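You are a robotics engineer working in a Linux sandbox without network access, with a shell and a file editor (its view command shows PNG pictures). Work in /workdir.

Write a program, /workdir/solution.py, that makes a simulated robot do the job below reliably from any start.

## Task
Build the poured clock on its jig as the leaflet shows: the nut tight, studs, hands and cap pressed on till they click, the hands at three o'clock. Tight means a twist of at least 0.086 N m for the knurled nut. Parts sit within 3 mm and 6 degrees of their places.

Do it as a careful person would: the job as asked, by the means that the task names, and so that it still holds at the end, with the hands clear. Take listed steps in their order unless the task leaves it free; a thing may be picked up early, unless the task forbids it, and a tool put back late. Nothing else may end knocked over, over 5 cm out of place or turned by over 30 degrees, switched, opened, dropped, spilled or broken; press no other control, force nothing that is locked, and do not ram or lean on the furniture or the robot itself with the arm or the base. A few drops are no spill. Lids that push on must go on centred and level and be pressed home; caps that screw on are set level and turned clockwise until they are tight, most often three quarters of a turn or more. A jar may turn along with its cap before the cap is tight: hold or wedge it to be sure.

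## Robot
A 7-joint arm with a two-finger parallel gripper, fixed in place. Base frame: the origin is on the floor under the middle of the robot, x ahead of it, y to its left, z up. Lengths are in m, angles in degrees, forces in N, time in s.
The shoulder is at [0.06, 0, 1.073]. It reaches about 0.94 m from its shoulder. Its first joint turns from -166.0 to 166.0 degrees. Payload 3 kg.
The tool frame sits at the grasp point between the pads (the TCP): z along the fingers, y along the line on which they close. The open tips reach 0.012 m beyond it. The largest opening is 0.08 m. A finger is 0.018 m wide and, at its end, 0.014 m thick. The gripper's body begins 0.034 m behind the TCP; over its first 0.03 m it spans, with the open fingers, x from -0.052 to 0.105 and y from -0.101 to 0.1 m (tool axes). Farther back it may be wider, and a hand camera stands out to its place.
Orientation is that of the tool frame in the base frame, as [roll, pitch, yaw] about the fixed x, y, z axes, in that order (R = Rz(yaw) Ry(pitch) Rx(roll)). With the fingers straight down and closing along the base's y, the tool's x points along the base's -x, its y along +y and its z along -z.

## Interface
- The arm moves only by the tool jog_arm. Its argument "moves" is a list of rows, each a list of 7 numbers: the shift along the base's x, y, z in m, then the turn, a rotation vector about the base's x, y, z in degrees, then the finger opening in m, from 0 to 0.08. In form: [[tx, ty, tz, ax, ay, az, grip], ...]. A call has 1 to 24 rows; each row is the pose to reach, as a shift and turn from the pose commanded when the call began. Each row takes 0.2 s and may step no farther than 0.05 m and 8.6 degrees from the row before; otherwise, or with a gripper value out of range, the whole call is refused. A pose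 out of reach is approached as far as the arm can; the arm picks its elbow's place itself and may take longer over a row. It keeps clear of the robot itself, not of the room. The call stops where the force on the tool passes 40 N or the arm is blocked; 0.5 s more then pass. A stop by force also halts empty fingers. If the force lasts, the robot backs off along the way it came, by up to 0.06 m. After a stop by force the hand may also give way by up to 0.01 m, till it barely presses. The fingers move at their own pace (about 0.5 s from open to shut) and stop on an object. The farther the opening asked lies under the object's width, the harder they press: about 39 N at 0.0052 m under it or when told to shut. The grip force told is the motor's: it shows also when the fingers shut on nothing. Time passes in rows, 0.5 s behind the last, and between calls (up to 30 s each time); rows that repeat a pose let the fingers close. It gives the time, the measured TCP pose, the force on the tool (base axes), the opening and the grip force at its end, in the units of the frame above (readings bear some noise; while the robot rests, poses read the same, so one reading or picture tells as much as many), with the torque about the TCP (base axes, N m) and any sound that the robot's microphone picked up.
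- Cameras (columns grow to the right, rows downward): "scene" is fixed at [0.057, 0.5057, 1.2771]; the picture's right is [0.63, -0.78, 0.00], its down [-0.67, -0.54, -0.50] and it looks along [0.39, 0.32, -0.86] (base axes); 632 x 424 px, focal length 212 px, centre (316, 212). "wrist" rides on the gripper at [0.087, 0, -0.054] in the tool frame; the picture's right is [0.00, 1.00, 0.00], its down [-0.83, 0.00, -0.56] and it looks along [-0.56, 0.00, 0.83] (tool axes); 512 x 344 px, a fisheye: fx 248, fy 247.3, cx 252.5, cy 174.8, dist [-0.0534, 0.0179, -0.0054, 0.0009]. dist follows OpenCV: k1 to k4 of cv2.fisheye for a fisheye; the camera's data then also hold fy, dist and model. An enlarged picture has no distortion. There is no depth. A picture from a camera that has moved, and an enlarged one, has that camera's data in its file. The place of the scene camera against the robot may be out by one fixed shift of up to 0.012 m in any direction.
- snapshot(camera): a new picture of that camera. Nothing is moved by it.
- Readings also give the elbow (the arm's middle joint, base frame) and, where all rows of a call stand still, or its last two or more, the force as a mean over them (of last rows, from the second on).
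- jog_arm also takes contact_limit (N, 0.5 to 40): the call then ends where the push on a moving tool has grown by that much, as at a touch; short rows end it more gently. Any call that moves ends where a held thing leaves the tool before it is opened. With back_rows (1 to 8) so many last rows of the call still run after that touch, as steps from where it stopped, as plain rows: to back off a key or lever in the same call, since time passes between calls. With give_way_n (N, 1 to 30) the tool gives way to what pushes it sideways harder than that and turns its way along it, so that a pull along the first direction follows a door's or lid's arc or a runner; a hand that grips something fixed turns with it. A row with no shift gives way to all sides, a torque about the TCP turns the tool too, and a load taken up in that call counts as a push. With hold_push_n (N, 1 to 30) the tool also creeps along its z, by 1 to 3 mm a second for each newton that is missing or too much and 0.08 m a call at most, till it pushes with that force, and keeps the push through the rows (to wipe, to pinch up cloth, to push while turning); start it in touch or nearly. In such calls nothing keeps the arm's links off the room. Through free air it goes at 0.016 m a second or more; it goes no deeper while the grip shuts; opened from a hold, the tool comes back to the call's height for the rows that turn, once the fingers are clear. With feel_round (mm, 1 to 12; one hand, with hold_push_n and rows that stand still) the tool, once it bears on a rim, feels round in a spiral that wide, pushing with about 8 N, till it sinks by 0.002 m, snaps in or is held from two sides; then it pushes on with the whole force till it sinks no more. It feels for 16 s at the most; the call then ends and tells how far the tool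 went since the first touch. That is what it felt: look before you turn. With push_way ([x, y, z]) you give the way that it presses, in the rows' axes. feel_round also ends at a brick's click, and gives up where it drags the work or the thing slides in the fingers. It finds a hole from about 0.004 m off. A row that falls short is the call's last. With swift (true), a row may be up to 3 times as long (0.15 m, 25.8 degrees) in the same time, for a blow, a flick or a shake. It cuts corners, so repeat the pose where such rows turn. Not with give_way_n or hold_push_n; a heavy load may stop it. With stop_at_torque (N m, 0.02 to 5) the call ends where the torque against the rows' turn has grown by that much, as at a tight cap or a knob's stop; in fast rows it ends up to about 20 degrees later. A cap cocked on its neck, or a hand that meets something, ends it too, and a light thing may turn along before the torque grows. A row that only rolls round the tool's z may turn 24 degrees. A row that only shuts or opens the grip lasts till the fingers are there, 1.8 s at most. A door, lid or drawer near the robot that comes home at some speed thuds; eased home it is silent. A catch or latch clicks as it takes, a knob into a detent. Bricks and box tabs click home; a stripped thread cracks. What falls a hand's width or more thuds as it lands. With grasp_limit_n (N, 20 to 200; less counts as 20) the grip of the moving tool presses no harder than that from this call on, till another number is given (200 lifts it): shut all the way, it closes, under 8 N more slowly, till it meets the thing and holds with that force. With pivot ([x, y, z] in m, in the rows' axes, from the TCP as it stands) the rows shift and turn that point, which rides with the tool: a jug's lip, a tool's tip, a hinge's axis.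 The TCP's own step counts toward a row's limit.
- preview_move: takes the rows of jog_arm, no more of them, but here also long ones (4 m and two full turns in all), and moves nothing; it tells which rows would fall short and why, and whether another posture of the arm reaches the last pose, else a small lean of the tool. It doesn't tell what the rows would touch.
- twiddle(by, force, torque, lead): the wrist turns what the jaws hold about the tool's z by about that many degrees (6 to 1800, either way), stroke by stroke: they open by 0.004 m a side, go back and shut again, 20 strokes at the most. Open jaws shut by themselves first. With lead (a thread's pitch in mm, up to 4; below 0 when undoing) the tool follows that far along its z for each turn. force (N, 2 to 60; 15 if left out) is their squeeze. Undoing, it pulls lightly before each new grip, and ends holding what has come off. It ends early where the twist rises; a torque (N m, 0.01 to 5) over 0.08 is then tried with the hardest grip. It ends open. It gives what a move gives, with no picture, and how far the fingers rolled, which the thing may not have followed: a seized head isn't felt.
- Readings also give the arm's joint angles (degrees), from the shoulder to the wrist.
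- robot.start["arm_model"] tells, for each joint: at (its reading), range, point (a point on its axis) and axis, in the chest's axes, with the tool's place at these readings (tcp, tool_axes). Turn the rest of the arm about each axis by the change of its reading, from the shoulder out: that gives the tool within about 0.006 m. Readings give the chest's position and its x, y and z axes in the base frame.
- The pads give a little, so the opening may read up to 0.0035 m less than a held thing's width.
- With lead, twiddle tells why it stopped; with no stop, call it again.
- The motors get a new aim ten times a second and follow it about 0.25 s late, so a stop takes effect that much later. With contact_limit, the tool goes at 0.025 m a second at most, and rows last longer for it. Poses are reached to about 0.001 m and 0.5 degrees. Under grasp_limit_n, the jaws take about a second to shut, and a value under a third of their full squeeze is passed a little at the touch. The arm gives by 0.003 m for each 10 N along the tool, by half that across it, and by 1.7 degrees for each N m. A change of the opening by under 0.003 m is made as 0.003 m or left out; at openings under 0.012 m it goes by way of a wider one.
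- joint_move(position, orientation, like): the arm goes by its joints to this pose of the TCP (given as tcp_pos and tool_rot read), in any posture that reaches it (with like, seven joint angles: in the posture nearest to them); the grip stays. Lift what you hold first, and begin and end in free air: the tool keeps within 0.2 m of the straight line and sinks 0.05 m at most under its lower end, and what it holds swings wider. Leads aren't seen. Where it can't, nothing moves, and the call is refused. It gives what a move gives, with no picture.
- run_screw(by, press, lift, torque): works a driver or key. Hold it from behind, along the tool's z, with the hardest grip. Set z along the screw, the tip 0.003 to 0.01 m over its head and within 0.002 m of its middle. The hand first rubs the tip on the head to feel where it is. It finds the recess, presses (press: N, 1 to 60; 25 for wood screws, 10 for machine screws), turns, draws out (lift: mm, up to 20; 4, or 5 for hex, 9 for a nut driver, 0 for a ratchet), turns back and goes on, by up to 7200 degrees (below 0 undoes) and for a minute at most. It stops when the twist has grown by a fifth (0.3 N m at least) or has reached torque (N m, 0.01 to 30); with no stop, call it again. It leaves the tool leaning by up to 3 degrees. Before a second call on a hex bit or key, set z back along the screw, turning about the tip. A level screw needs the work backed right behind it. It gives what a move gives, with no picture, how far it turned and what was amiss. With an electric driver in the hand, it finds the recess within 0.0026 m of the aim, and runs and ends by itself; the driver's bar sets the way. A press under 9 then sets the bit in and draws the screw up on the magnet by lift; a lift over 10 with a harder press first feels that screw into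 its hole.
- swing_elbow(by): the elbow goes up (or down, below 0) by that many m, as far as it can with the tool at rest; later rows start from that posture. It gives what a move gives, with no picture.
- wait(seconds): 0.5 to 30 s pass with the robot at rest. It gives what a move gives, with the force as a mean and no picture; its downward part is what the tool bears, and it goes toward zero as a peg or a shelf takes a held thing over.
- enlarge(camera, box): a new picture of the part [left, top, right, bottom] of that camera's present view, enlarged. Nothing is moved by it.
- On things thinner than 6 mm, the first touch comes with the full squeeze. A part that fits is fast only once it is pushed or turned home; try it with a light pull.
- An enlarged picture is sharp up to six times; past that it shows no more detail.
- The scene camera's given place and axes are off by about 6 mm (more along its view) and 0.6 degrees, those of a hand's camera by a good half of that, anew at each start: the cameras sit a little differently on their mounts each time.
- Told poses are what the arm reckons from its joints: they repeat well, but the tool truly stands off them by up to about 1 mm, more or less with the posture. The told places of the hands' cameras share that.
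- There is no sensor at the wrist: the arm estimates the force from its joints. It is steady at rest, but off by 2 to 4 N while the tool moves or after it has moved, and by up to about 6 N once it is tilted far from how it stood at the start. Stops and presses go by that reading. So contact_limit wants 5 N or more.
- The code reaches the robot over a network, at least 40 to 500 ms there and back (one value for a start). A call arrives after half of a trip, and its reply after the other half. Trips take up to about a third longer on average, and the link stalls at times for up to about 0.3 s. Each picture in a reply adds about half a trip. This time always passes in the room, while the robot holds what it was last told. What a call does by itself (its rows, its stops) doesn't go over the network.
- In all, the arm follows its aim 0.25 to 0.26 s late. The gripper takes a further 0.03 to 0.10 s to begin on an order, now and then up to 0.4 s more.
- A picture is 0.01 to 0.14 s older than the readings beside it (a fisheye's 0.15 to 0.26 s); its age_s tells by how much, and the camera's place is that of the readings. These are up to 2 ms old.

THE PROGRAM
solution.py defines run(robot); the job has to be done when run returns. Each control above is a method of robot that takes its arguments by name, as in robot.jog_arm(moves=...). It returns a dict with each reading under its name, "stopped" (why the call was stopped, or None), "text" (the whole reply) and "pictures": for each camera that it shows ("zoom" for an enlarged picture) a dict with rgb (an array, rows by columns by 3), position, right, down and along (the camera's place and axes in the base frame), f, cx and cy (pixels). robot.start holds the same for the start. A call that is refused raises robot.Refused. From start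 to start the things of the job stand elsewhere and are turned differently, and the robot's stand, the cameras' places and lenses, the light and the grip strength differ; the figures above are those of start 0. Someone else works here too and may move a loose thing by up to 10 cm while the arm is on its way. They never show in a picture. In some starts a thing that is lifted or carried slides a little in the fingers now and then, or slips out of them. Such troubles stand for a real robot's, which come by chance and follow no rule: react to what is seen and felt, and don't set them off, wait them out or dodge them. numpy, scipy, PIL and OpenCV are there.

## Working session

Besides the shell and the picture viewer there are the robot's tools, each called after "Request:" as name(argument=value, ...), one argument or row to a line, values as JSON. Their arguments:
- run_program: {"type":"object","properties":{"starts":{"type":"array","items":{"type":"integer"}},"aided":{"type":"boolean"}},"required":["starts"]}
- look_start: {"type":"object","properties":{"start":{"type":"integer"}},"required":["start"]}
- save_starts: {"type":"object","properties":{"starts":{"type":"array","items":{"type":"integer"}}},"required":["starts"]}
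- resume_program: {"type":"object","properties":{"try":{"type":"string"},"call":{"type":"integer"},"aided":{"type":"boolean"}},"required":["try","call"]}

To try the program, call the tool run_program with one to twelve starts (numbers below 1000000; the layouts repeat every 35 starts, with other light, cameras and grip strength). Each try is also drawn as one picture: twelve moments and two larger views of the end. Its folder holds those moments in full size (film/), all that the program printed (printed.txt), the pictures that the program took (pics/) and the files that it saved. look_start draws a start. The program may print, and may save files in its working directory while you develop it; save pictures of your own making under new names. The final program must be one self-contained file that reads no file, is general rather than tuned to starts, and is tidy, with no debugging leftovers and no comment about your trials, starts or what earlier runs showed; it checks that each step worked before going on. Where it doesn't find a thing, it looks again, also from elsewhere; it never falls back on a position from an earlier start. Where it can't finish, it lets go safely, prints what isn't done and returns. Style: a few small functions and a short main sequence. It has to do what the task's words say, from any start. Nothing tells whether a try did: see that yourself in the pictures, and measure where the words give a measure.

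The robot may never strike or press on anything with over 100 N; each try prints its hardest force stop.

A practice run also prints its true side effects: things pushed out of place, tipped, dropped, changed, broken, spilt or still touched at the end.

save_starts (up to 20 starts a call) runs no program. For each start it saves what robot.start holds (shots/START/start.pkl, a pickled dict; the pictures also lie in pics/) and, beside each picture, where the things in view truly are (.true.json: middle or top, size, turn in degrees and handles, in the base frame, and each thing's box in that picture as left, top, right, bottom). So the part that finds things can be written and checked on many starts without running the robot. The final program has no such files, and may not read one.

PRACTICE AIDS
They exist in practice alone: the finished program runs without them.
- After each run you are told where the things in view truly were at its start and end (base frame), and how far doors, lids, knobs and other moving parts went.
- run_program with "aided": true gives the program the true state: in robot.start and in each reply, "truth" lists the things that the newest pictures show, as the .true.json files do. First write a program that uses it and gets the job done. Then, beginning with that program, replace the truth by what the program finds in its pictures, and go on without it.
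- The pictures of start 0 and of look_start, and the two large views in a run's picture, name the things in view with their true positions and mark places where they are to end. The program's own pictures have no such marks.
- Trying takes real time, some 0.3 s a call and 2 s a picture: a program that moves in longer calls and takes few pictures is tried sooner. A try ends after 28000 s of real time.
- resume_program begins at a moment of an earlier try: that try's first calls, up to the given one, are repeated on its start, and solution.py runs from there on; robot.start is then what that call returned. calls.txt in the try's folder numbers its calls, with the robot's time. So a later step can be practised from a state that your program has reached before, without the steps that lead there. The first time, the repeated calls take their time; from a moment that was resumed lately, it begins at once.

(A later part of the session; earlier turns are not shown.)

```bash
cd /workdir && cat src/f_steps.py; cat devlib.py; cat mk.sh rs.py lg.sh
```

```text
# ---------------------------------------------------------------- the steps

def any_turn(point):
    return [Pose(point, axes) for axes in all_round(15)]


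def look_round(bench):
    """Finds the jig and the leaflet, and sets the camera right."""
    find_jig(bench)
    for spot in SPOTS:
        bench.survey(spot)
    find_leaflet(bench)
    calibrate(bench)
    measure_jig(bench)
    for _, movement in max((bench.sightings(spot, MOVEMENT)[:1] for spot in SPOTS), key=lambda found: [score for score, _ in found]):
        bench.arm.things['movement'] = movement @ np.concatenate([grid((-0.03, 0.03), (-0.03, 0.03), 0.002, 0.006).reshape(-1, 3), disc(0.008, 0.043)])


def seat_movement(bench):
    arm, goal = bench.arm, bench.jig + MOVEMENT.seat * UP
    arm.things.pop('movement', None)
    put_in(bench, MOVEMENT, destination([goal], NEST_TOP, MOVEMENT.snug))
    release(bench)
    spindle, quality = fit(bench.stereo(goal.pos + 0.025 * UP, 0.03), SPINDLE, goal, [0.002, 0.002, 0.003, 0.01, 0.01, 0.01], (0.002, 0.001, 0.0006))
    if quality < 0.4 or spindle.apart(goal)[0] > 0.003:
        raise Trouble('it is not down in the nest')
    bench.spindle = at_height(spindle.pos, 0)
    arm.things['spindle'] = bench.spindle + disc(0.002, SPINDLE_TOP)
    bench.fitted.append(bench.spindle)


def stud_in_the_way(bench):
    """A loose stud that the face would cover or hem in, or None."""
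    for spot in SPOTS[0], SPOTS[3]:
        bench.survey(spot)
        seen = [(score, kind, pose.pos) for kind in (GOLD_STUD, WHITE_STUD) for score, pose in bench.sightings(spot, kind)]
        for score, kind, point in sorted(seen, key=lambda sighting: -sighting[0]):
            distance = flat(point - bench.spindle)
            if score > 0.56 and 0.03 < distance < 0.16 and not (distance > 0.11 and on_wood(bench.surveys[spot], point)):
                part = examine(bench, kind, point)
                if part:
                    return part


def clear_studs(bench):
    for _ in range(12):
        part = stud_in_the_way(bench)
        if not part:
            return
        if part.kind.tipped:
            stand_up(bench, part)
        else:
            carry(bench, part, destination(any_turn(free_rack_hole(bench) + 0.005 * UP), RACK_TOP, 0.003))
            release(bench)


def put_washer(bench, kind):
    seat = at_height(bench.spindle, kind.seat)
    put_in(bench, kind, destination(any_turn(seat + 0.003 * UP), SPINDLE_TOP, kind.snug))
    release(bench)
    if abs(touch(bench.arm, seat + kind.top * UP, 0.012)) > 0.0018:
        raise Trouble('it does not lie on its seat')


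def scoop(face, lift, slope, opening):
    """The tool on its side, its lower finger under the face's tip, which it has tipped up by lift degrees."""
    edge = face @ ([0, 0.04, -0.008] - turned(-lift, 0, 0) @ [0, 0.131, 0])
    return Pose(edge, tool_axes(face.yaw + 180, 0, 90 - slope)) @ Pose([0, -opening / 2, 0.008])


def guide(arm, steps, trail):
    """Follows steps and adds them to a trail; where the hand is held up, it goes back along the whole trail."""
    trail += steps
    if not arm.follow(steps):
        here = np.argmin([pose.apart(arm.pose)[0] for pose, _ in trail])
        arm.follow([(pose, arm.grip) for pose in path(arm.aim, trail[here][0], 0.005)] + trail[here::-1])
        raise Trouble('the hand was held up')


def take_face(bench):
    """Slips a finger under the face's tip, tips it up on its rest and pinches it; gives the hand's trail."""
    arm, face, trail = bench.arm, find_face(bench), []
    face = ring_pose([bench.look(face.pos, 0.075, height=0.2, lean=5, pitch=15)], face)
    face = level(at_height(face.pos, REST_TOP + 0.008), face.yaw)
    under = scoop(face, 0, 48, 0.05) + -0.0015 * UP
    before = under + -0.045 * face.axes[:, 1]
    aside = max(wrap(face.yaw + 150 - bearing(before.pos - SHOULDER)), 0)
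    arm.travel(Pose(before.pos + 0.12 * UP, tool_axes(face.yaw + 180 - aside, 0, 55)), 0.05)
    if not (arm.move(before + 0.1 * UP) and arm.move(before, step=0.005, contact_limit=8)):
        raise Trouble('the hand met something')
    guide(arm, [(pose, 0.05) for pose in path(before, under, 0.005) + [under] * 2], trail)
    tipping = [*np.linspace((0, 48, 0.05), (8, 42, 0.04), 9), *np.linspace((8, 42, 0.04), (12, 37, 0.028), 7)]
    guide(arm, [(scoop(face, *state), state[2]) for state in tipping] + [(scoop(face, 12, 37, 0.02), 0.0)] * 6, trail)
    guide(arm, [(scoop(face, *state), 0.0) for state in np.linspace((12, 37, 0.02), (22, 25, 0.009), 11)], trail)
    lifted = Pose(at_height(arm.aim.pos, 0.875), tool_axes(face.yaw + 180, 0, 80))
    guide(arm, [(pose, 0.0) for pose in path(arm.aim, lifted, 0.008) + [lifted]], trail)
    if arm.opening < 0.003:
        raise Trouble('it is not in the fingers')
    return trail


def face_in_hand(bench):
    """The pose of the face's middle in the tool's frame, from its outline seen edge on."""
    views = [bench.eye.enlarge(box) for box in ([192, 0, 312, 110], [192, 220, 312, 340])]
    middle = Pose([0, 0.083, 0])
    outline = kind('face', BLACK, [middle @ np.concatenate(HALVES) + 0.004 * UP])
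    pinch, quality = fit(views, outline, views[0].tool @ Pose(axes=turned(90, 0, 0)),
                         [0.002, 0.004, 0.001, 1, 1, 5], (0.006, 0.003, 0.001, 0.0006))
    return views[0].tool.inverse() @ pinch @ middle


def lay_face(bench):
    """Threads the face onto the spindle, sloping as the hand needs it, and lets its tip down by opening."""
    def tool(z, slope):
        return Pose(at_height(bench.spindle, z), jig.axes @ turned(-slope, 0, 0)) @ hold.inverse()

    arm, jig, hold = bench.arm, bench.jig, Pose([0, 0, 0.083], turned(90, 0, 0))
    trail = take_face(bench)
    guide(arm, [(pose, 0.0) for pose in path(arm.aim, tool(0.846, 10), 0.02) + [tool(0.846, 10)]], trail)
    hold = face_in_hand(bench)
    guide(arm, [(pose, 0.0) for pose in path(arm.aim, tool(0.828, 10), 0.005) + [tool(0.828, 10)]], trail)
    threading = [*np.linspace((0.828, 10), (0.824, 10), 4), *np.linspace((0.824, 10), (0.8065, 16), 14)]
    guide(arm, [(tool(*state), 0.0) for state in threading], trail)
    arm.follow([(arm.aim, opening) for opening in (0.012, 0.012, 0.016, 0.02, 0.02, *np.linspace(0.024, 0.06, 10), 0.06)])
    arm.follow([(pose, 0.08) for pose in path(arm.aim, arm.aim + -0.045 * jig.axes[:, 1], 0.004)])
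    arm.rise(0.92)
    arm.things['face'] = face_points(level(at_height(bench.spindle, FACE_TOP), jig.yaw))


def measure_face(bench):
    goal = level(at_height(bench.spindle, FACE_TOP), bench.jig.yaw)
    face = ring_pose([bench.look(goal.pos, 0.07, turn=turn) for turn in (0, 90)], goal)
    if flat(face.pos - goal.pos) > 0.003 or face.apart(goal)[1] > 6 or face.tilt() > 1.2:
        raise Trouble('the face does not lie on the jig as it should')
    bench.face = level(at_height(face.pos, 0), face.yaw)


def seat_face(bench):
    """Presses the face down over the bush with a fingertip on either side of the spindle."""
    arm, top = bench.arm, at_height(bench.spindle, FACE_TOP)
    arm.travel(Pose(top + 0.05 * UP, tool_axes(bench.jig.yaw + 180)), 0.016)
    for width in (2, 3, 4):
        if touch(arm, top, 0.016, 10) < 0.0013:
            break
        arm.follow([(arm.aim, arm.grip)] * 3, hold_push_n=12, feel_round=width, push_way=[0, 0, -1])
    measure_face(bench)


def twiddle(bench, by, torque):
    """Turns the nut from a centred grip; tells whether it met this twist."""
    arm = bench.arm
    arm.move(Pose(at_height(bench.spindle, 0.8015), tool_axes(attitude(arm.aim)[2])), step=0.003, rest=1)
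    reply = arm.robot.twiddle(by=by, force=15, lead=1.25, torque=torque)
    arm.read(reply)
    arm.aim, arm.grip, arm.rests = arm.pose, NUT.width + 0.012, 0
    arm.set_grip(arm.grip)
    arm.unwind()
    return 'twist' in str(reply['stopped'])


def start_nut(bench):
    seat = at_height(bench.spindle, NUT.seat)
    put_in(bench, NUT, destination(any_turn(seat + 0.0075 * UP), SPINDLE_TOP, NUT.snug))
    release(bench)


def find_nut(bench):
    """The nut's middle, once it is down on the washer."""
    seat = Pose(at_height(bench.spindle, NUT.seat))
    nut, quality = fit(bench.stereo(seat.pos, 0.025), NUT, seat, SPREAD)
    if quality < 0.4 or nut.pos[2] > NUT.seat + 0.002:
        raise Trouble('the nut is not down')
    return nut.pos


def tighten_nut(bench):
    bench.arm.travel(Pose(at_height(bench.spindle, 0.83), tool_axes(bearing(bench.spindle - SHOULDER) + 45)), 0.032)
    bench.arm.unwind()
    if not all(any(twiddle(bench, by, torque) for _ in range(5)) for by, torque in ((720, 0.12), (90, 0.2), (90, 0.2))):
        raise Trouble('it does not get tight')
    find_nut(bench)


def press_on(bench, kind, place):
    """Fits a part that is pressed on till it clicks; if the grip is too weak for that, the fingertips do it."""
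    arm = bench.arm
    clicked = press(arm, put_in(bench, kind, place))
    release(bench)
    if not clicked:
        top = at_height(arm.aim @ [0, 0, TIPS], kind.seat + kind.top)
        height = touch(arm, at_height(place.goals[0].pos, top[2]), 0.007 if kind.holes else 0.0)
        if height > kind.snug or not (press(arm, arm.aim + -height * UP) or arm.pose.pos[2] - TIPS < top[2] + 0.0008):
            raise Trouble(f'the {kind.name} does not click')


def set_stud(bench, hour):
    kind = WHITE_STUD if hour % 3 else GOLD_STUD
    seat = bench.face @ HOURS[hour] + kind.seat * UP
    press_on(bench, kind, destination(any_turn(seat), FACE_TOP, kind.snug, RING))
    bench.arm.things[hour] = seat + disc(kind.width / 2, kind.top)[::3]
    bench.fitted.append(seat)


def hand_goal(bench, kind, hour):
    return level(at_height(bench.spindle, kind.seat), bench.face.yaw + bearing(HOURS[hour]))


def set_hand(bench, kind, hour):
    press_on(bench, kind, destination([hand_goal(bench, kind, hour)], SPINDLE_TOP, kind.snug))


def aim_hand(bench, kind, hour):
    """Sees that a fitted hand points at its hour, and turns it there by its hub if it does not."""
    arm, goal = bench.arm, hand_goal(bench, kind, hour)
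    views = bench.stereo(goal.pos, 0.06)
    pose, quality = max((fit(views, kind, goal.nudged([0, 0, 0, 0, 0, turn]), SPREAD) for turn in range(-24, 25, 8)),
                        key=lambda found: found[1])
    if quality < 0.45 or pose.apart(goal)[0] > 0.0025:
        raise Trouble(f'the {kind.name} does not show on the spindle')
    bench.spindle = at_height(pose.pos, 0)
    if abs(wrap(pose.yaw - goal.yaw)) > 3:
        hand = Record(kind=kind, pose=level(at_height(pose.pos, kind.seat), pose.yaw), views=views)
        grip, width = choose_grip(bench, hand, [goal])
        arm.travel(hand.pose @ grip + 0.03 * UP, width + PLAY)
        arm.sink(hand.pose @ grip)
        arm.set_grip(width - 0.004)
        arm.move(level(hand.pose.pos, goal.yaw) @ grip, rest=1)
        raise Trouble(f'the {kind.name} had to be turned')


def find_centre(bench):
    bench.spindle = at_height(find_nut(bench), 0)


def set_cap(bench):
    seat = at_height(bench.spindle, CAP.seat)
    press_on(bench, CAP, destination(any_turn(seat), SPINDLE_TOP, CAP.snug))
    cap, quality = fit(bench.stereo(seat, 0.03), CAP, Pose(seat), SPREAD)
    if quality < 0.4 or flat(cap.pos - seat) > 0.003:
        bench.arm.travel(Pose(seat + 0.035 * UP, bench.arm.aim.axes))
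        raise Trouble('the cap does not show on the spindle')


STEPS = [('the look round', look_round),
         ('the movement', seat_movement),
         ('clearing the jig', clear_studs),
         ('the rubber washer', put_washer, RUBBER),
         ('the face', lay_face),
         ('seating the face', seat_face),
         ('the brass washer', put_washer, BRASS),
         ('the nut', start_nut),
         ('tightening the nut', tighten_nut),
         ('finding the holes', measure_face),
         *[(f'the stud at {hour}', set_stud, hour) for hour in (12, 3, 6, 9, 1, 2, 4, 5, 7, 8, 10, 11)],
         ('finding the spindle', find_centre),
         ('the hour hand', set_hand, HOUR_HAND, 3),
         ('aiming the hour hand', aim_hand, HOUR_HAND, 3),
         ('the minute hand', set_hand, MINUTE_HAND, 12),
         ('aiming the minute hand', aim_hand, MINUTE_HAND, 12),
         ('the cap', set_cap)]


def run(robot):
    bench = Bench(robot)
    for done, (name, *step) in enumerate(STEPS):
        try:
            persist(bench, *step)
        except (Trouble, robot.Refused) as trouble:
            print(f'Stopped at {name}: {trouble}. Not done:', ', '.join(left[0] for left in STEPS[done:]))
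            break
    with suppress(Trouble, robot.Refused):
        let_go(bench)
        bench.arm.rise(0.95)


# ================= development hooks
import pickle,sys,traceback
np.set_printoptions(precision=4,suppress=True,linewidth=200)
DEV=Record(step=0,n=0,pic=0,t=0,truth=[],bench=None,views=[])
KNOWN={'time_s','tcp_pos','tool_rot','force','moment','opening','grip_force','joint angles','elbow','stopped','text','pictures','truth','mean force','chest position','chest axes',"joints allow a turn about the tool's z of",'arm_model','stops so far'}
_print=print
def say(*a):
    with open('log.txt','a') as f: _print(f'[{DEV.n} {DEV.t:.0f}]',*a,file=f)
def print(*a): say('!!',*a); _print(f'[{DEV.n}]',' '.join(map(str,a))[:110])
class Spy:
    def __init__(s,robot): 
        s._r=robot; s.start=dict(robot.start); s.Refused=robot.Refused
        if 'wrist' not in s.start.get('pictures',{}): s.start['pictures']=robot.snapshot(camera='wrist')['pictures']
        s.start.setdefault('arm_model',{'range':[0]*6+[[-209,119]]})
    def __getattr__(s,k):
        f=getattr(s._r,k)
        def g(**kw):
            r=f(**kw); DEV.n+=1; DEV.t=r.get('time_s',DEV.t)
            if r.get('truth') is not None: DEV.truth=r['truth']
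            x={k:v for k,v in r.items() if k not in KNOWN and not k.startswith('stopped in')}
            if k not in('snapshot','enlarge') and (r['stopped'] or x or kw.get('contact_limit',0)>30): say('   #',k,r.get('tcp_pos'),'F',r.get('force'),'w',r.get('opening'),(r['stopped'] or '').replace('the force on the tool changed by as much as was asked','touch')[:70],x or '')
            return r
        return g
def _wrap(name,before=None,after=None):
    f=globals()[name]
    def g(*a,**k):
        if before: before(*a,**k)
        r=f(*a,**k)
        if after: after(r,*a,**k)
        return r
    g.__name__=name; globals()[name]=g
_enl=Eye.enlarge
def _enlarge(s,box):
    v=_enl(s,box); DEV.pic+=1; v.n=DEV.pic; fr=sys._getframe(1); names=[]
    while fr and len(names)<3:
        if fr.f_code.co_name not in('g','zoom','look','stereo','<listcomp>','persist'): names.append(fr.f_code.co_name)
        fr=fr.f_back
    p=dict(v.picture); p['rgb']=cv2.imencode('.jpg',p['rgb'],[cv2.IMWRITE_JPEG_QUALITY,95,cv2.IMWRITE_JPEG_SAMPLING_FACTOR,cv2.IMWRITE_JPEG_SAMPLING_FACTOR_444])[1]
    with open('views.pkl','ab') as f: pickle.dump(dict(n=v.n,call=DEV.n,tag='/'.join(names),picture=p,camera=(v.camera.pos,v.camera.axes),tool=(v.tool.pos,v.tool.axes),table=v.table,truth=DEV.truth),f)
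    return v
Eye.enlarge=_enlarge
def _truth(kind,pose):
    c=[x for x in DEV.truth if kind.name.split()[0] in x['name'] and kind.name.split()[-1] in x['name'] and flat(np.array(x['centre'])-pose.pos)<0.04]
    if not c: return ''
    x=min(c,key=lambda x:flat(np.array(x['centre'])-pose.pos)); return f"| true {np.round((np.array(x['centre'])-pose.pos)*1e3,1)} yaw {x['yaw']} tilt {x['tilt']} z {x['foot_top_z']}"
def _fit(r,views,kind,guess,*a):
    who=sys._getframe(2).f_code.co_name
    if who.startswith('<') or who=='best_fit': return
    d=guess.inverse()@r[0]
    with open('fits.pkl','ab') as f: pickle.dump(dict(who=who,views=[v.n for v in views],kind=kind.name,solids=kind.solids,guess=(guess.pos,guess.axes),pose=(r[0].pos,r[0].axes),q=r[1]),f)
    say('  fit',who,kind.name+(f'({kind.tipped})' if kind.tipped else ''),[v.n for v in views],r[0].pos,f'yaw {r[0].yaw:.1f} tilt {r[0].tilt():.1f} q {r[1]:.2f} moved',np.round((r[0].pos-guess.pos)*1e3,1),f'{guess.apart(r[0])[1]:.1f}',_truth(kind,r[0]))
_wrap('fit',after=_fit)
def _best(r,views,kind,guess):
    if r[1]<0.55: return
    with open('fits.pkl','ab') as f: pickle.dump(dict(who='examine',views=[v.n for v in views],kind=kind.name,solids=kind.solids,guess=(guess.pos,guess.axes),pose=(r[0].pos,r[0].axes),q=r[1]),f)
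    say('  fit examine',kind.name,kind.tipped,[v.n for v in views],r[0].pos,f'yaw {r[0].yaw:.1f} tilt {r[0].tilt():.1f} q {r[1]:.2f}',_truth(kind,r[0]))
_wrap('best_fit',after=_best)
def _grip(r,bench,part,goals):
    g,w=r; t=part.pose@g
    say('  grip at',np.round(bench.jig.inverse()@part.pose.pos,3),'yaw',round(wrap(attitude(t)[2]-bench.jig.yaw-90)),'lean',round(flat(attitude(t))),'shift',round(g.inverse().pos[0]*1e3),'tips',round((g@[0,0,TIPS])[2]*1e3,1),'w',round(w,4),'clear',np.round(clearances(t,w+PLAY,np.array([p for p in np.concatenate([bench.arm.obstacles(),clutter(bench,part)]) if p[2]>t.pos[2]-TIPS-0.0005]))*1e3),'over',round(overreach(t)*1e3))
_wrap('choose_grip',after=_grip)
_wrap('take_aim',after=lambda r,b,*a:say('  held',b.held.hold.pos*1e3,'w',b.arm.opening,b.arm.reply['grip_force'],'aim-pose',(b.arm.aim.pos-b.arm.pose.pos)*1e3,[round(x) for x in b.arm.reply['joint angles']]))
_wrap('lower',after=lambda r,b,*a:say('  lowered: tool-goal',(b.arm.pose.pos-r.pos)*1e3,'F',b.arm.reply['force']))
_wrap('press',after=lambda r,arm,t:say('  pressed',r,(arm.pose.pos-t.pos)*1e3))
_wrap('touch',after=lambda r,*a:say('  touch',round(r*1e3,1)))
_wrap('calibrate',after=lambda r,b:say('  mount',(b.eye.told.inverse()@b.eye.mount).pos*1e3,b.eye.told.apart(b.eye.mount)[1]))
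_wrap('find_leaflet',after=lambda r,b:say('  leaflet',b.jig.inverse()@b.arm.things['leaflet'][[0,125]]))
_wrap('guide',after=lambda r,arm,*a:say('  guide',[round(x) for x in arm.reply['joint angles']],arm.reply['force'],arm.opening))
def _state(b):
    S=lambda p:None if p is None else (p.pos.tolist(),p.axes.tolist())
    with open('states.pkl','ab') as f: pickle.dump(dict(call=DEV.n,jig=S(b.jig),face=S(b.face),spindle=b.spindle,mount=S(b.eye.mount),told=S(b.eye.told),table=b.eye.table,things=b.arm.things,fitted=b.fitted,step=DEV.step),f)
for _n in ('look_round','clear_studs','stand_up','seat_movement','put_washer','lay_face','seat_face','measure_face','start_nut','tighten_nut','set_stud','find_centre','set_hand','aim_hand','set_cap'):
    _wrap(_n,before=lambda b,*a,_n=_n:(say('==',_n,*[getattr(x,'name',x if isinstance(x,int) else '') for x in a]),_state(b)))
def _relink():
    for i,s in enumerate(STEPS): STEPS[i]=tuple(globals()[x.__name__] if callable(x) else x for x in s)
_relink()
_run=run
def run(robot):
    try: _run(Spy(robot))
    except Exception: traceback.print_exc(file=sys.stdout)
    say('end')
#!/bin/sh
cat src/[a-y]_*.py > final.py; cat final.py devlib.py $1 > solution.py; python3 -c "import ast;ast.parse(open('/workdir/solution.py').read())"; wc -l final.py
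# rs.py RUN call stepname  -> x_res.py : restores the bench at that call and goes on from that step
import sys,pickle,base64
exec(open('/workdir/off.py').read())
R=Run(sys.argv[1]); call=int(sys.argv[2]); st=[s for s in R.states if s['call']<=call][-1]
L=lambda x: x.tolist() if isinstance(x,np.ndarray) else x
st={k:L(v) for k,v in st.items()}
st['things']={k:np.round(v,4).tolist() for k,v in st['things'].items() if k!='leaflet'}|{'leaflet':np.round(st['things']['leaflet'],4).tolist()}
st['fitted']=[L(x) for x in st.get('fitted',([st['spindle']] if st['spindle'] is not None else [])+[np.mean(v,0) for k,v in st['things'].items() if isinstance(k,int)])]
import zlib
blob=base64.b64encode(zlib.compress(pickle.dumps(st,2))).decode()
open('/workdir/x_res.py','w').write(f'''
import base64,zlib
def restore(b):
    st=pickle.loads(zlib.decompress(base64.b64decode("{blob}")))
    P=lambda p:None if p is None else Pose(p[0],np.array(p[1]))
    b.jig,b.face,b.eye.mount,b.eye.told=P(st['jig']),P(st['face']),P(st['mount']),P(st['told'])
    b.spindle=None if st['spindle'] is None else np.array(st['spindle']); b.eye.table=np.array(st['table'],np.float32)
    b.arm.things={{k:np.array(v) for k,v in st['things'].items()}}; b.fitted=[np.array(x) for x in st['fitted']]
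    DEV.n={call}
    for spot in SPOTS: b.survey(spot)
STEPS[:]=[('restore',restore)]+STEPS[[s[0] for s in STEPS].index({sys.argv[3]!r}):]
''')
print('state of call',st['call'])
#!/bin/sh
# condensed log
d=$(ls -d runs/$1 runs/$1_* 2>/dev/null | head -1); f=$d/log.txt; [ -f $f ] || f=$d/printed.txt
grep -v "fit take .* \[[0-9]*\] \|fit free_rack" $f | sed -e 's/moved \[[^]]*\] [0-9.]*//; s/; the commanded pose.*//; s/  */ /g; s/jog_arm //; s/stopped in //' | cut -c1-${2:-150}
```

```bash
cd /workdir && ./mk.sh
```

```text
1231 final.py
```

Request:
run_program(
  starts=[9,3],
  aided=true,
)

```text
start 9: the program ran to its end; ended at 1556 s after 605 calls; force stops 0; side effects: none; picture: runs/031_start9/film.png
truly, at the start (base frame, m): clock movement middle [0.147, 0.443, 0.769], turned 146.0 degrees; heart clock face middle [0.112, 0.683, 0.776], turned -43.0 degrees; rubber washer middle [0.435, 0.231, 0.758], turned 136.0 degrees; brass washer middle [0.478, 0.189, 0.758], turned 136.0 degrees; gold hour stud middle [0.399, 0.493, 0.748], turned -77.0 degrees; gold hour stud middle [0.304, 0.361, 0.755], turned 100.0 degrees; gold hour stud middle [0.309, 0.328, 0.755], turned 100.0 degrees; gold hour stud middle [0.315, 0.296, 0.755], turned 100.0 degrees; white hour stud middle [0.436, 0.518, 0.748], turned -143.0 degrees; white hour stud middle [0.45, 0.552, 0.748], turned -102.0 degrees; white hour stud middle [0.505, 0.435, 0.748], turned -125.0 degrees; white hour stud middle [0.44, 0.428, 0.748], turned 67.0 degrees; white hour stud middle [0.444, 0.591, 0.748], turned 131.0 degrees; white hour stud middle [0.369, 0.372, 0.755], turned 100.0 degrees; white hour stud middle [0.375, 0.339, 0.755], turned 100.0 degrees; white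 hour stud middle [0.551, 0.49, 0.748], turned 51.0 degrees
truly, at the end (base frame, m): heart clock face middle [0.268, 0.55, 0.781], turned -47.0 degrees; gold hour stud middle [0.314, 0.511, 0.786], turned -76.0 degrees; gold hour stud middle [0.232, 0.598, 0.786], turned 97.0 degrees; gold hour stud middle [0.317, 0.596, 0.786], turned 99.0 degrees; gold hour stud middle [0.229, 0.513, 0.786], turned 119.0 degrees; white hour stud middle [0.215, 0.572, 0.786], turned -144.0 degrees; white hour stud middle [0.215, 0.541, 0.786], turned -89.0 degrees; white hour stud middle [0.331, 0.569, 0.786], turned -95.0 degrees; white hour stud middle [0.33, 0.538, 0.786], turned 67.0 degrees; white hour stud middle [0.259, 0.613, 0.786], turned -156.0 degrees; white hour stud middle [0.29, 0.612, 0.786], turned -171.0 degrees; white hour stud middle [0.256, 0.497, 0.786], turned 54.0 degrees; white hour stud middle [0.287, 0.496, 0.786], turned 52.0 degrees; knurled nut middle [0.272, 0.554, 0.79], turned 138.0 degrees; hour hand middle [0.283, 0.542, 0.8], turned -48.0 degrees; minute hand middle [0.29, 0.57, 0.807], turned -48.0 degrees
[391] set_stud: it slipped out of the fingers

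start 3: the program ran to its end; ended at 1604 s after 624 calls; force stops 1, the hardest at 40 N; side effects: none; picture: runs/031_start3/film.png
truly, at the start (base frame, m): clock movement middle [0.475, 0.019, 0.769], turned 11.0 degrees; heart clock face middle [0.642, 0.358, 0.776], turned -73.0 degrees; rubber washer middle [0.488, -0.174, 0.758], turned 88.0 degrees; brass washer middle [0.486, -0.234, 0.758], turned 88.0 degrees; gold hour stud middle [0.594, 0.05, 0.748], turned 134.0 degrees; gold hour stud middle [0.555, -0.039, 0.755], turned 89.0 degrees; gold hour stud middle [0.554, -0.072, 0.755], turned 89.0 degrees; gold hour stud middle [0.554, -0.105, 0.755], turned 89.0 degrees; knurled nut middle [0.538, -0.176, 0.761], turned 88.0 degrees; hour hand middle [0.587, -0.189, 0.76], turned -92.0 degrees; minute hand middle [0.634, -0.244, 0.76], turned -92.0 degrees; centre cap middle [0.536, -0.236, 0.763], turned 88.0 degrees; parts board middle [0.571, -0.207, 0.75], turned -92.0 degrees; stud rack middle [0.588, -0.056, 0.747], turned -91.0 degrees
truly, at the end (base frame, m): heart clock face middle [0.629, 0.149, 0.781], turned -92.0 degrees; gold hour stud middle [0.637, 0.209, 0.786], turned 32.0 degrees; gold hour stud middle [0.575, 0.151, 0.786], turned 133.0 degrees; gold hour stud middle [0.633, 0.089, 0.786], turned 133.0 degrees; gold hour stud middle [0.695, 0.147, 0.786], turned 132.0 degrees; white hour stud middle [0.584, 0.181, 0.786], turned 21.0 degrees; white hour stud middle [0.603, 0.098, 0.786], turned 135.0 degrees; white hour stud middle [0.663, 0.096, 0.786], turned 134.0 degrees; white hour stud middle [0.607, 0.202, 0.786], turned -51.0 degrees; white hour stud middle [0.686, 0.117, 0.786], turned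 105.0 degrees; white hour stud middle [0.688, 0.177, 0.786], turned -169.0 degrees; white hour stud middle [0.582, 0.121, 0.786], turned 60.0 degrees; white hour stud middle [0.667, 0.2, 0.786], turned 13.0 degrees; knurled nut middle [0.634, 0.149, 0.79], turned 113.0 degrees; hour hand middle [0.634, 0.133, 0.8], turned -92.0 degrees; minute hand middle [0.658, 0.149, 0.807], turned -91.0 degrees
```

```bash
cd /workdir && ./lg.sh 031_start9 170 | grep -v "fit take\|fit examine\|  held\|grip at" | head -260
```

```text
[0 0] == look_round
[15 18] leaflet [[-0.4049 0.1888 0.74 ]
 [ 0.595 0.1714 0.74 ]]
[19 27] fit find_face face [9] [0.117 0.6908 0.7764] yaw -43.0 tilt 0.0 q 0.90 | true [-5. -7.8 -0.4] yaw -43.0 tilt 0 z [0.772, 0.78]
[31 44] fit ring_pose face [10] [0.1203 0.6873 0.7779] yaw -43.0 tilt 0.1 q 1.00 | true [-8.3 -4.3 -1.9] yaw -43.0 tilt 0 z [0.772, 0.78]
[31 44] fit ring_pose face [11] [0.1167 0.6909 0.777 ] yaw -43.1 tilt 0.1 q 1.00 | true [-4.7 -7.9 -1. ] yaw -43.0 tilt 0 z [0.772, 0.78]
[31 44] fit ring_pose face [12] [0.1177 0.6915 0.7779] yaw -43.0 tilt 0.1 q 1.00 | true [-5.7 -8.5 -1.9] yaw -43.0 tilt 0 z [0.772, 0.78]
[31 44] fit ring_pose face [13] [0.1173 0.6911 0.7779] yaw -43.1 tilt 0.2 q 1.00 | true [-5.3 -8.1 -1.9] yaw -43.0 tilt 0 z [0.772, 0.78]
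[31 44] fit ring_pose face [14] [0.1127 0.6907 0.7778] yaw -43.1 tilt 0.1 q 1.00 | true [-0.7 -7.7 -1.8] yaw -43.0 tilt 0 z [0.772, 0.78]
[31 44] fit ring_pose face [15] [0.1112 0.6848 0.7779] yaw -43.1 tilt 0.3 q 1.00 | true [ 0.8 -1.8 -1.9] yaw -43.0 tilt 0 z [0.772, 0.78]
[31 44] mount [-1.3912 -2.2625 -4.1973] 0.2719770954620742
[35 57] fit measure_jig nest [16, 17] [0.2716 0.5552 0.7626] yaw -45.0 tilt 0.0 q 0.98 
[35 57] == seat_movement
[49 90] held [-0.1618 0.0463 15.0165] w 0.0072 28.2 aim-pose [ 0.0789 -0.2159 0.0659] [25, 43, 45, 114, -46, 42, -112]
[51 94] lowered: tool-goal [-0.3097 0.3365 1.6831] F [0.1, -0.6, 1.9]
[57 104] fit seat_movement spindle [23, 24] [0.2708 0.5553 0.7746] yaw -45.0 tilt 0.0 q 0.90 
[57 104] == clear_studs
[76 139] held [0.4341 0.1936 9.6769] w 0.014 28.2 aim-pose [-0.2413 -0.0314 -0.0796] [32, 16, 11, 152, -14, 13, 26]
[78 142] lowered: tool-goal [0.2941 0.3545 0.1246] F [0.7, 2.4, -1.1]
[88 173] == put_washer rubber washer
[101 194] held [-0.2385 0.1251 8.3479] w 0.0264 10.8 aim-pose [0.1095 0.1119 0.1456] [48, 29, 21, 118, -18, 36, 36]
[103 198] lowered: tool-goal [-0.0363 0.3304 0.2524] F [-0.4, -0.2, 0.3]
[108 205] # [0.2706, 0.5554, 0.7893] F [0.4, 0.3, 0.4] w 0.0124 row 8: touch
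[108 205] touch 0.3
[108 205] == lay_face
[113 216] fit find_face face [43] [0.1158 0.6868 0.7796] yaw -43.3 tilt 0.0 q 0.90 | true [-3.8 -3.8 -3.6] yaw -43.0 tilt 0 z [0.772, 0.78]
[115 218] fit ring_pose face [44] [0.1158 0.6871 0.7802] yaw -43.3 tilt 0.1 q 1.00 | true [-3.8 -4.1 -4.2] yaw -43.0 tilt 0 z [0.772, 0.78]
[119 232] guide [81, 39, 11, 112, -100, 33, 42] [2.0, -0.2, 0.0] 0.0504
[120 237] guide [86, 36, 10, 116, -110, 44, 53] [3.3, 2.1, 3.9] 0.0152
[121 240] guide [90, 36, 9, 118, -116, 55, 61] [1.8, 0.8, 2.4] 0.008
[122 242] guide [94, 32, 8, 122, -120, 69, 65] [0.8, -1.5, -1.0] 0.008
[123 245] guide [87, 21, -1, 146, -137, 70, 81] [0.4, 0.1, -1.5] 0.008
[125 245] fit face_in_hand face [45, 46] [0.2108 0.4967 0.86 ] yaw -45.6 tilt 9.9 q 0.89 
[126 247] guide [86, 25, -1, 145, -138, 72, 84] [1.0, -1.1, -1.9] 0.008
[127 251] guide [86, 24, -3, 143, -139, 64, 82] [2.5, 0.7, -0.6] 0.008
[130 260] == seat_face
[135 269] # [0.271, 0.5557, 0.7972] F [-0.3, 0.3, -0.2] w 0.0156 row 13: touch
[135 269] touch 0.2
[135 269] == measure_face
[140 278] fit ring_pose face [47, 48] [0.2712 0.5545 0.7848] yaw -45.3 tilt 0.2 q 1.00 | true [-4.2 -4.5 -3.8] yaw -45.0 tilt 0 z [0.777, 0.785]
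[140 278] == put_washer brass washer
[153 312] held [-0.1697 0.1749 9.9505] w 0.018 6.7 aim-pose [0.2502 0.2346 0.1185] [56, 28, 13, 118, -11, 35, 32]
[155 316] lowered: tool-goal [ 0.3119 -0.4195 0.5502] F [0.3, 1.5, -1.3]
[160 323] # [0.2707, 0.5555, 0.799] F [1.5, -0.9, 0.1] w 0.012 row 8: touch
[160 323] touch 0.4
[160 323] == start_nut
[174 356] held [0.0772 0.119 6.8516] w 0.02 27.4 aim-pose [ 0.2935 -0.4535 0.0252] [58, 28, 11, 118, -9, 36, 31]
[176 360] lowered: tool-goal [0.0577 0.117 0.5486] F [0.2, -0.9, 2.9]
[177 362] == tighten_nut
[182 409] # twiddle [0.2719, 0.5542, 0.7978] F [0.9, -0.2, 0.2] w 0.032 {'fingers rolled': 720.0, 'strokes': 5}
[186 464] # twiddle [0.2717, 0.5545, 0.7988] F [-0.5, 0.6, 1.4] w 0.0344 {'fingers rolled': 720.0, 'strokes': 6}
[190 514] # twiddle [0.2714, 0.5554, 0.7985] F [0.6, 0.9, -0.8] w 0.032 the twist at the wrist rose to the torque asked for {'fingers rolled': 688.0, 'strokes': 6}
[194 536] # twiddle [0.2713, 0.5536, 0.8018] F [0.1, 1.5, -0.6] w 0.0328 the twist at the wrist rose to the torque asked for {'fingers rolled': 78.0, 'strokes': 2}
[198 551] # twiddle [0.2718, 0.5556, 0.802] F [0.6, 0.4, 1.0] w 0.032 the twist at the wrist rose to the torque asked for {'fingers rolled': 2.0, 'strokes': 2}
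[205 560] fit find_nut nut [59, 60] [0.2717 0.5552 0.7907] yaw -0.1 tilt 0.1 q 0.85 
[205 560] == measure_face
[209 565] fit ring_pose face [61, 62] [0.2724 0.5554 0.785 ] yaw -47.8 tilt 0.1 q 1.00 | true [-3.4 -4.4 -4. ] yaw -48.0 tilt 0 z [0.777, 0.785]
[209 565] == set_stud 12
[228 620] held [-0.2077 0.0756 11.206 ] w 0.0136 25.0 aim-pose [0.2053 0.1681 0.1426] [50, 38, 18, 104, -17, 40, 18]
[230 624] lowered: tool-goal [0.1911 0.6442 1.0939] F [0.6, -0.7, 2.3]
[231 625] # [0.3169, 0.596, 0.8016] F [0.3, -0.4, 7.5] w 0.0136 
[232 626] # [0.3169, 0.5961, 0.8014] F [-0.6, -2.6, 13.4] w 0.0136 
[233 627] # [0.3169, 0.596, 0.8007] F [-0.9, -5.2, 16.0] w 0.0136 {'heard': 'snap'}
[234 628] pressed True [-0.0089 0.1442 0.0939]
[235 630] == set_stud 3
[249 667] held [ 0.1036 0.0744 10.3145] w 0.014 26.0 aim-pose [-0.0706 -0.4297 0.0647] [44, 28, 18, 122, -17, 32, 30]
[251 671] # [0.3129, 0.5113, 0.8013] F [0.9, -0.7, 2.1] w 0.014 row 7: touch
[251 671] lowered: tool-goal [-0.2567 0.2855 1.4857] F [0.9, -0.7, 2.1]
[252 672] # [0.313, 0.5114, 0.801] F [-0.3, -1.2, 9.8] w 0.014 
[253 674] # [0.3134, 0.5116, 0.7998] F [-2.0, -2.8, 13.2] w 0.014 
[254 675] # [0.3137, 0.5117, 0.7971] F [-0.9, -2.5, 13.3] w 0.014 {'heard': 'snap'}
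[255 676] pressed True [ 0.4433 0.3855 -2.6143]
[256 677] == set_stud 6
[270 709] held [-0.1166 0.0288 10.9931] w 0.0136 28.0 aim-pose [ 0.0592 -0.2581 -0.0616] [46, 26, 24, 128, -20, 30, 41]
[272 713] # [0.2294, 0.5129, 0.8019] F [-0.6, 0.4, 0.6] w 0.0136 row 7: touch
[272 713] lowered: tool-goal [ 0.5421 -0.3235 1.4071] F [-0.6, 0.4, 0.6]
[273 714] # [0.2292, 0.5137, 0.8018] F [1.8, -2.4, 8.8] w 0.0136 
[274 715] # [0.2292, 0.5139, 0.8016] F [1.5, -3.4, 16.7] w 0.0136 
[275 716] # [0.229, 0.514, 0.8006] F [1.1, -7.2, 22.6] w 0.0136 {'heard': 'snap'}
[276 717] pressed True [-0.5579 0.3765 -0.0929]
[277 719] == set_stud 9
[291 752] held [ 0.7942 0.1049 10.4004] w 0.0136 28.0 aim-pose [ 0.0584 -0.4223 -0.1889] [50, 37, 25, 109, -23, 39, 28]
[293 755] lowered: tool-goal [-0.0031 0.0116 1.2009] F [0.9, -0.1, 2.4]
[294 756] # [0.231, 0.5997, 0.8009] F [0.0, -2.9, 8.5] w 0.014 
[295 758] # [0.2314, 0.6001, 0.8005] F [0.3, -2.3, 11.8] w 0.014 
[296 759] # [0.2315, 0.5999, 0.798] F [-0.3, -3.3, 13.0] w 0.014 {'heard': 'snap'}
[297 760] pressed True [ 0.3969 0.2116 -1.7991]
[298 761] == set_stud 1
[312 805] held [-0.048 0.1327 9.602 ] w 0.0112 27.8 aim-pose [ 0.3738 -0.052 0.4724] [40, 38, 26, 108, -25, 39, 5]
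[314 809] lowered: tool-goal [0.3169 0.3949 1.7983] F [0.8, 0.0, 2.9]
[315 810] # [0.3313, 0.5699, 0.8008] F [-0.1, -2.1, 7.5] w 0.0112 
[316 811] # [0.3313, 0.57, 0.8006] F [-0.6, -2.0, 12.9] w 0.0112 
[317 812] # [0.3311, 0.57, 0.799] F [-1.0, -3.6, 17.4] w 0.0112 {'heard': 'snap'}
[318 813] pressed True [ 0.2169 0.1949 -0.0017]
[319 815] == set_stud 2
[333 858] held [ 0.2669 0.0524 10.68 ] w 0.0104 28.1 aim-pose [ 0.0332 0.0508 -0.3386] [42, 33, 22, 115, -20, 36, 32]
[335 862] lowered: tool-goal [0.1368 0.3167 1.6195] F [1.2, -1.3, 2.9]
[336 863] # [0.331, 0.5383, 0.8017] F [0.4, -3.1, 7.2] w 0.0104 
[337 864] # [0.331, 0.5384, 0.8015] F [-0.3, -3.4, 13.4] w 0.0104 
[338 865] # [0.3308, 0.5384, 0.8005] F [-0.6, -5.6, 18.5] w 0.01 {'heard': 'snap'}
[339 866] pressed True [-0.0632 0.3167 0.5195]
[340 867] == set_stud 4
[354 911] held [-0.1971 -0.0949 10.8593] w 0.0104 26.3 aim-pose [ 0.5747 -0.4066 -0.4328] [41, 26, 23, 127, -20, 30, 35]
[356 914] lowered: tool-goal [0.3437 0.5765 1.2405] F [0.9, 0.5, 4.4]
[357 916] # [0.2865, 0.4975, 0.8014] F [-0.3, -1.5, 9.7] w 0.0108 
[358 917] # [0.2862, 0.4973, 0.8003] F [-1.0, -1.0, 13.2] w 0.0108 {'heard': 'snap'}
[359 918] pressed True [-0.0563 -0.3235 0.0405]
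[360 919] == set_stud 5
[374 969] held [ 0.2192 0.1553 10.5075] w 0.0108 26.1 aim-pose [ 0.0942 -0.1218 0.0788] [46, 24, 21, 129, -18, 29, 67]
[376 973] # [0.2553, 0.4974, 0.8015] F [3.3, -0.2, 2.8] w 0.0108 row 7: touch
[376 973] lowered: tool-goal [0.9729 0.1223 1.4914] F [3.3, -0.2, 2.8]
[377 975] # [0.2551, 0.4975, 0.8012] F [4.7, -0.6, 10.0] w 0.0108 
[378 976] # [0.2555, 0.4978, 0.8001] F [3.2, -2.6, 15.1] w 0.0108 {'heard': 'snap'}
[379 976] pressed True [0.9729 0.5223 0.1914]
[380 978] == set_stud 7
[391 1019] # [0.4445, 0.5906, 0.7643] F [2.0, 1.8, -0.7] w 0.0 row 4: the held thing left the tool
[391 1019] !! set_stud: it slipped out of the fingers
[393 1022] == set_stud 7
[408 1065] held [ 0.256 -0.0954 10.6817] w 0.0104 27.8 aim-pose [ 0.2072 -0.3287 -0.0017] [41, 31, 32, 123, -29, 34, 19]
[410 1068] # [0.2141, 0.5417, 0.8021] F [2.0, -0.4, 1.6] w 0.0104 row 7: touch
[410 1068] lowered: tool-goal [0.3707 0.3285 1.9179] F [2.0, -0.4, 1.6]
[411 1070] # [0.2139, 0.5417, 0.8018] F [2.9, -2.4, 12.3] w 0.0108 
[412 1071] # [0.2139, 0.5416, 0.8007] F [-0.5, -6.7, 17.6] w 0.0108 {'heard': 'snap'}
[413 1072] pressed True [ 0.0707 -0.3715 0.5179]
[414 1073] == set_stud 8
[428 1119] held [0.2926 0.1638 9.9516] w 0.0108 25.8 aim-pose [ 0.1785 -0.2836 -0.174 ] [46, 34, 28, 116, -27, 36, 33]
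[430 1122] lowered: tool-goal [0.3741 0.4172 1.4474] F [1.5, 0.2, 3.6]
[431 1123] # [0.2157, 0.573, 0.8008] F [0.8, -0.9, 8.5] w 0.0108 
[432 1125] # [0.2156, 0.573, 0.8003] F [0.1, -2.7, 14.2] w 0.0108 
[433 1126] # [0.2156, 0.5734, 0.7979] F [1.1, -4.4, 15.6] w 0.0108 {'heard': 'snap'}
[434 1126] pressed True [ 0.2741 0.2172 -1.7526]
[435 1128] == set_stud 10
[442 1137] == stand_up 
[453 1174] # [0.4553, 0.5929, 0.7563] F [-0.6, 0.2, 2.7] w 0.0228 row 14: touch
[458 1185] held [-1.7687 0.1289 10.46 ] w 0.0136 28.2 aim-pose [-0.2961 -0.3353 0.1963] [17, 38, 51, 140, -67, 32, -116]
[460 1188] lowered: tool-goal [-0.1091 -0.2292 0.3486] F [-0.8, -0.5, 0.1]
[476 1240] held [-2.4054 0.1166 12.639 ] w 0.0108 24.7 aim-pose [ 0.1286 -0.4168 -0.4481] [-24, 31, 57, 152, -134, 23, 110]
[478 1244] # [0.3112, 0.292, 0.7703] F [0.0, -1.0, 0.8] w 0.0108 row 7: touch
[478 1244] lowered: tool-goal [ 0.227 -0.153 -0.0501] F [0.0, -1.0, 0.8]
[491 1287] held [-0.0348 0.1538 10.6729] w 0.0108 26.3 aim-pose [ 0.529 -0.6749 0.1466] [24, 57, 56, 101, -57, 56, 44]
[493 1290] # [0.2587, 0.6137, 0.8063] F [0.4, 0.7, -0.1] w 0.0108 row 5: touch
[495 1292] held [-0.0427 0.1543 10.6657] w 0.0108 25.9 aim-pose [0. 0. 0.] [24, 57, 56, 101, -57, 56, 44]
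[497 1295] # [0.2583, 0.6138, 0.8021] F [-0.5, -0.4, 0.7] w 0.0108 row 7: touch
[497 1295] lowered: tool-goal [-0.3319 -0.0864 1.9348] F [-0.5, -0.4, 0.7]
[498 1297] # [0.2587, 0.614, 0.8017] F [-0.5, -3.8, 11.5] w 0.0108 
[499 1298] # [0.2587, 0.6142, 0.8007] F [-0.3, -6.9, 17.2] w 0.0108 {'heard': 'snap'}
[500 1299] pressed True [-0.0319 -0.0864 0.6348]
[501 1300] == set_stud 11
[515 1344] held [ 0.2237 0.1586 10.1526] w 0.0112 28.0 aim-pose [ 0.0374 -0.014 0.1881] [19, 63, 62, 98, -64, 61, -32]
[517 1348] lowered: tool-goal [0.1054 0.0233 1.7475] F [0.7, -0.2, 4.3]
[518 1349] # [0.2901, 0.6135, 0.8012] F [0.1, -3.3, 11.1] w 0.0112 
[519 1350] # [0.2901, 0.6137, 0.8011] F [-0.1, -4.7, 15.2] w 0.0112 
[520 1351] # [0.2899, 0.6139, 0.7988] F [-0.1, -5.3, 17.5] w 0.0112 {'heard': 'snap'}
[521 1352] pressed True [-0.1946 0.3233 -0.7525]
[522 1353] == find_centre
[527 1360] fit find_nut nut [144, 145] [0.2721 0.555 0.7905] yaw -0.1 tilt 0.1 q 0.83 
[527 1360] == set_hand hour hand 3
[540 1428] held [-0.2932 0.083 8.7087] w 0.0132 27.8 aim-pose [ 0.3766 -0.3468 -0.0397] [8, 58, 67, 113, -65, 59, -25]
[542 1432] lowered: tool-goal [-0.2854 0.3287 1.5881] F [0.7, -2.0, 2.1]
[543 1433] # [0.272, 0.5553, 0.8094] F [1.1, -1.2, 7.2] w 0.0132 
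[544 1434] # [0.272, 0.5554, 0.8092] F [1.0, -3.4, 13.7] w 0.0132 
[545 1436] # [0.272, 0.5554, 0.8069] F [0.6, -3.5, 16.9] w 0.0132 {'heard': 'snap'}
[546 1436] pressed True [-0.3854 -0.1713 -0.9119]
[547 1438] == aim_hand hour hand 3
[552 1444] == set_hand minute hand 12
[567 1495] held [-0.1751 -0.0201 9.1119] w 0.0132 27.6 aim-pose [ 0.0625 0.3555 -0.1088] [12, 50, 61, 114, -57, 53, 62]
[569 1499] lowered: tool-goal [-0.2158 0.1929 0.5887] F [2.1, 0.8, 3.2]
[570 1500] # [0.2716, 0.5546, 0.8161] F [1.9, -0.9, 8.8] w 0.0132 
[571 1501] # [0.2716, 0.5547, 0.8159] F [1.5, -3.7, 15.7] w 0.0132 
[572 1502] # [0.2718, 0.5547, 0.8152] F [1.2, -5.6, 20.0] w 0.0132 {'heard': 'snap'}
[573 1503] pressed True [ 0.0842 0.1929 -0.3113]
[574 1505] == aim_hand minute hand 12
[579 1509] == set_cap
[592 1541] held [ 0.3437 0.1595 10.3623] w 0.0112 28.3 aim-pose [ 0.3283 -0.1848 -0.2441] [10, 53, 64, 114, -60, 55, 45]
[594 1545] lowered: tool-goal [ 0.5064 -0.006 1.3386] F [-1.0, -0.1, 2.3]
[595 1546] # [0.272, 0.5547, 0.8265] F [-1.4, -2.2, 7.9] w 0.0112 
[596 1547] # [0.272, 0.5551, 0.8252] F [-1.1, -4.7, 13.2] w 0.0112 {'heard': 'snap'}
[597 1548] pressed True [ 0.5064 0.294 -0.1614]
[603 1554] fit set_cap cap [166, 167] [0.2714 0.5543 0.8163] yaw 0.2 tilt 0.0 q 0.99 
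[605 1556] end
```

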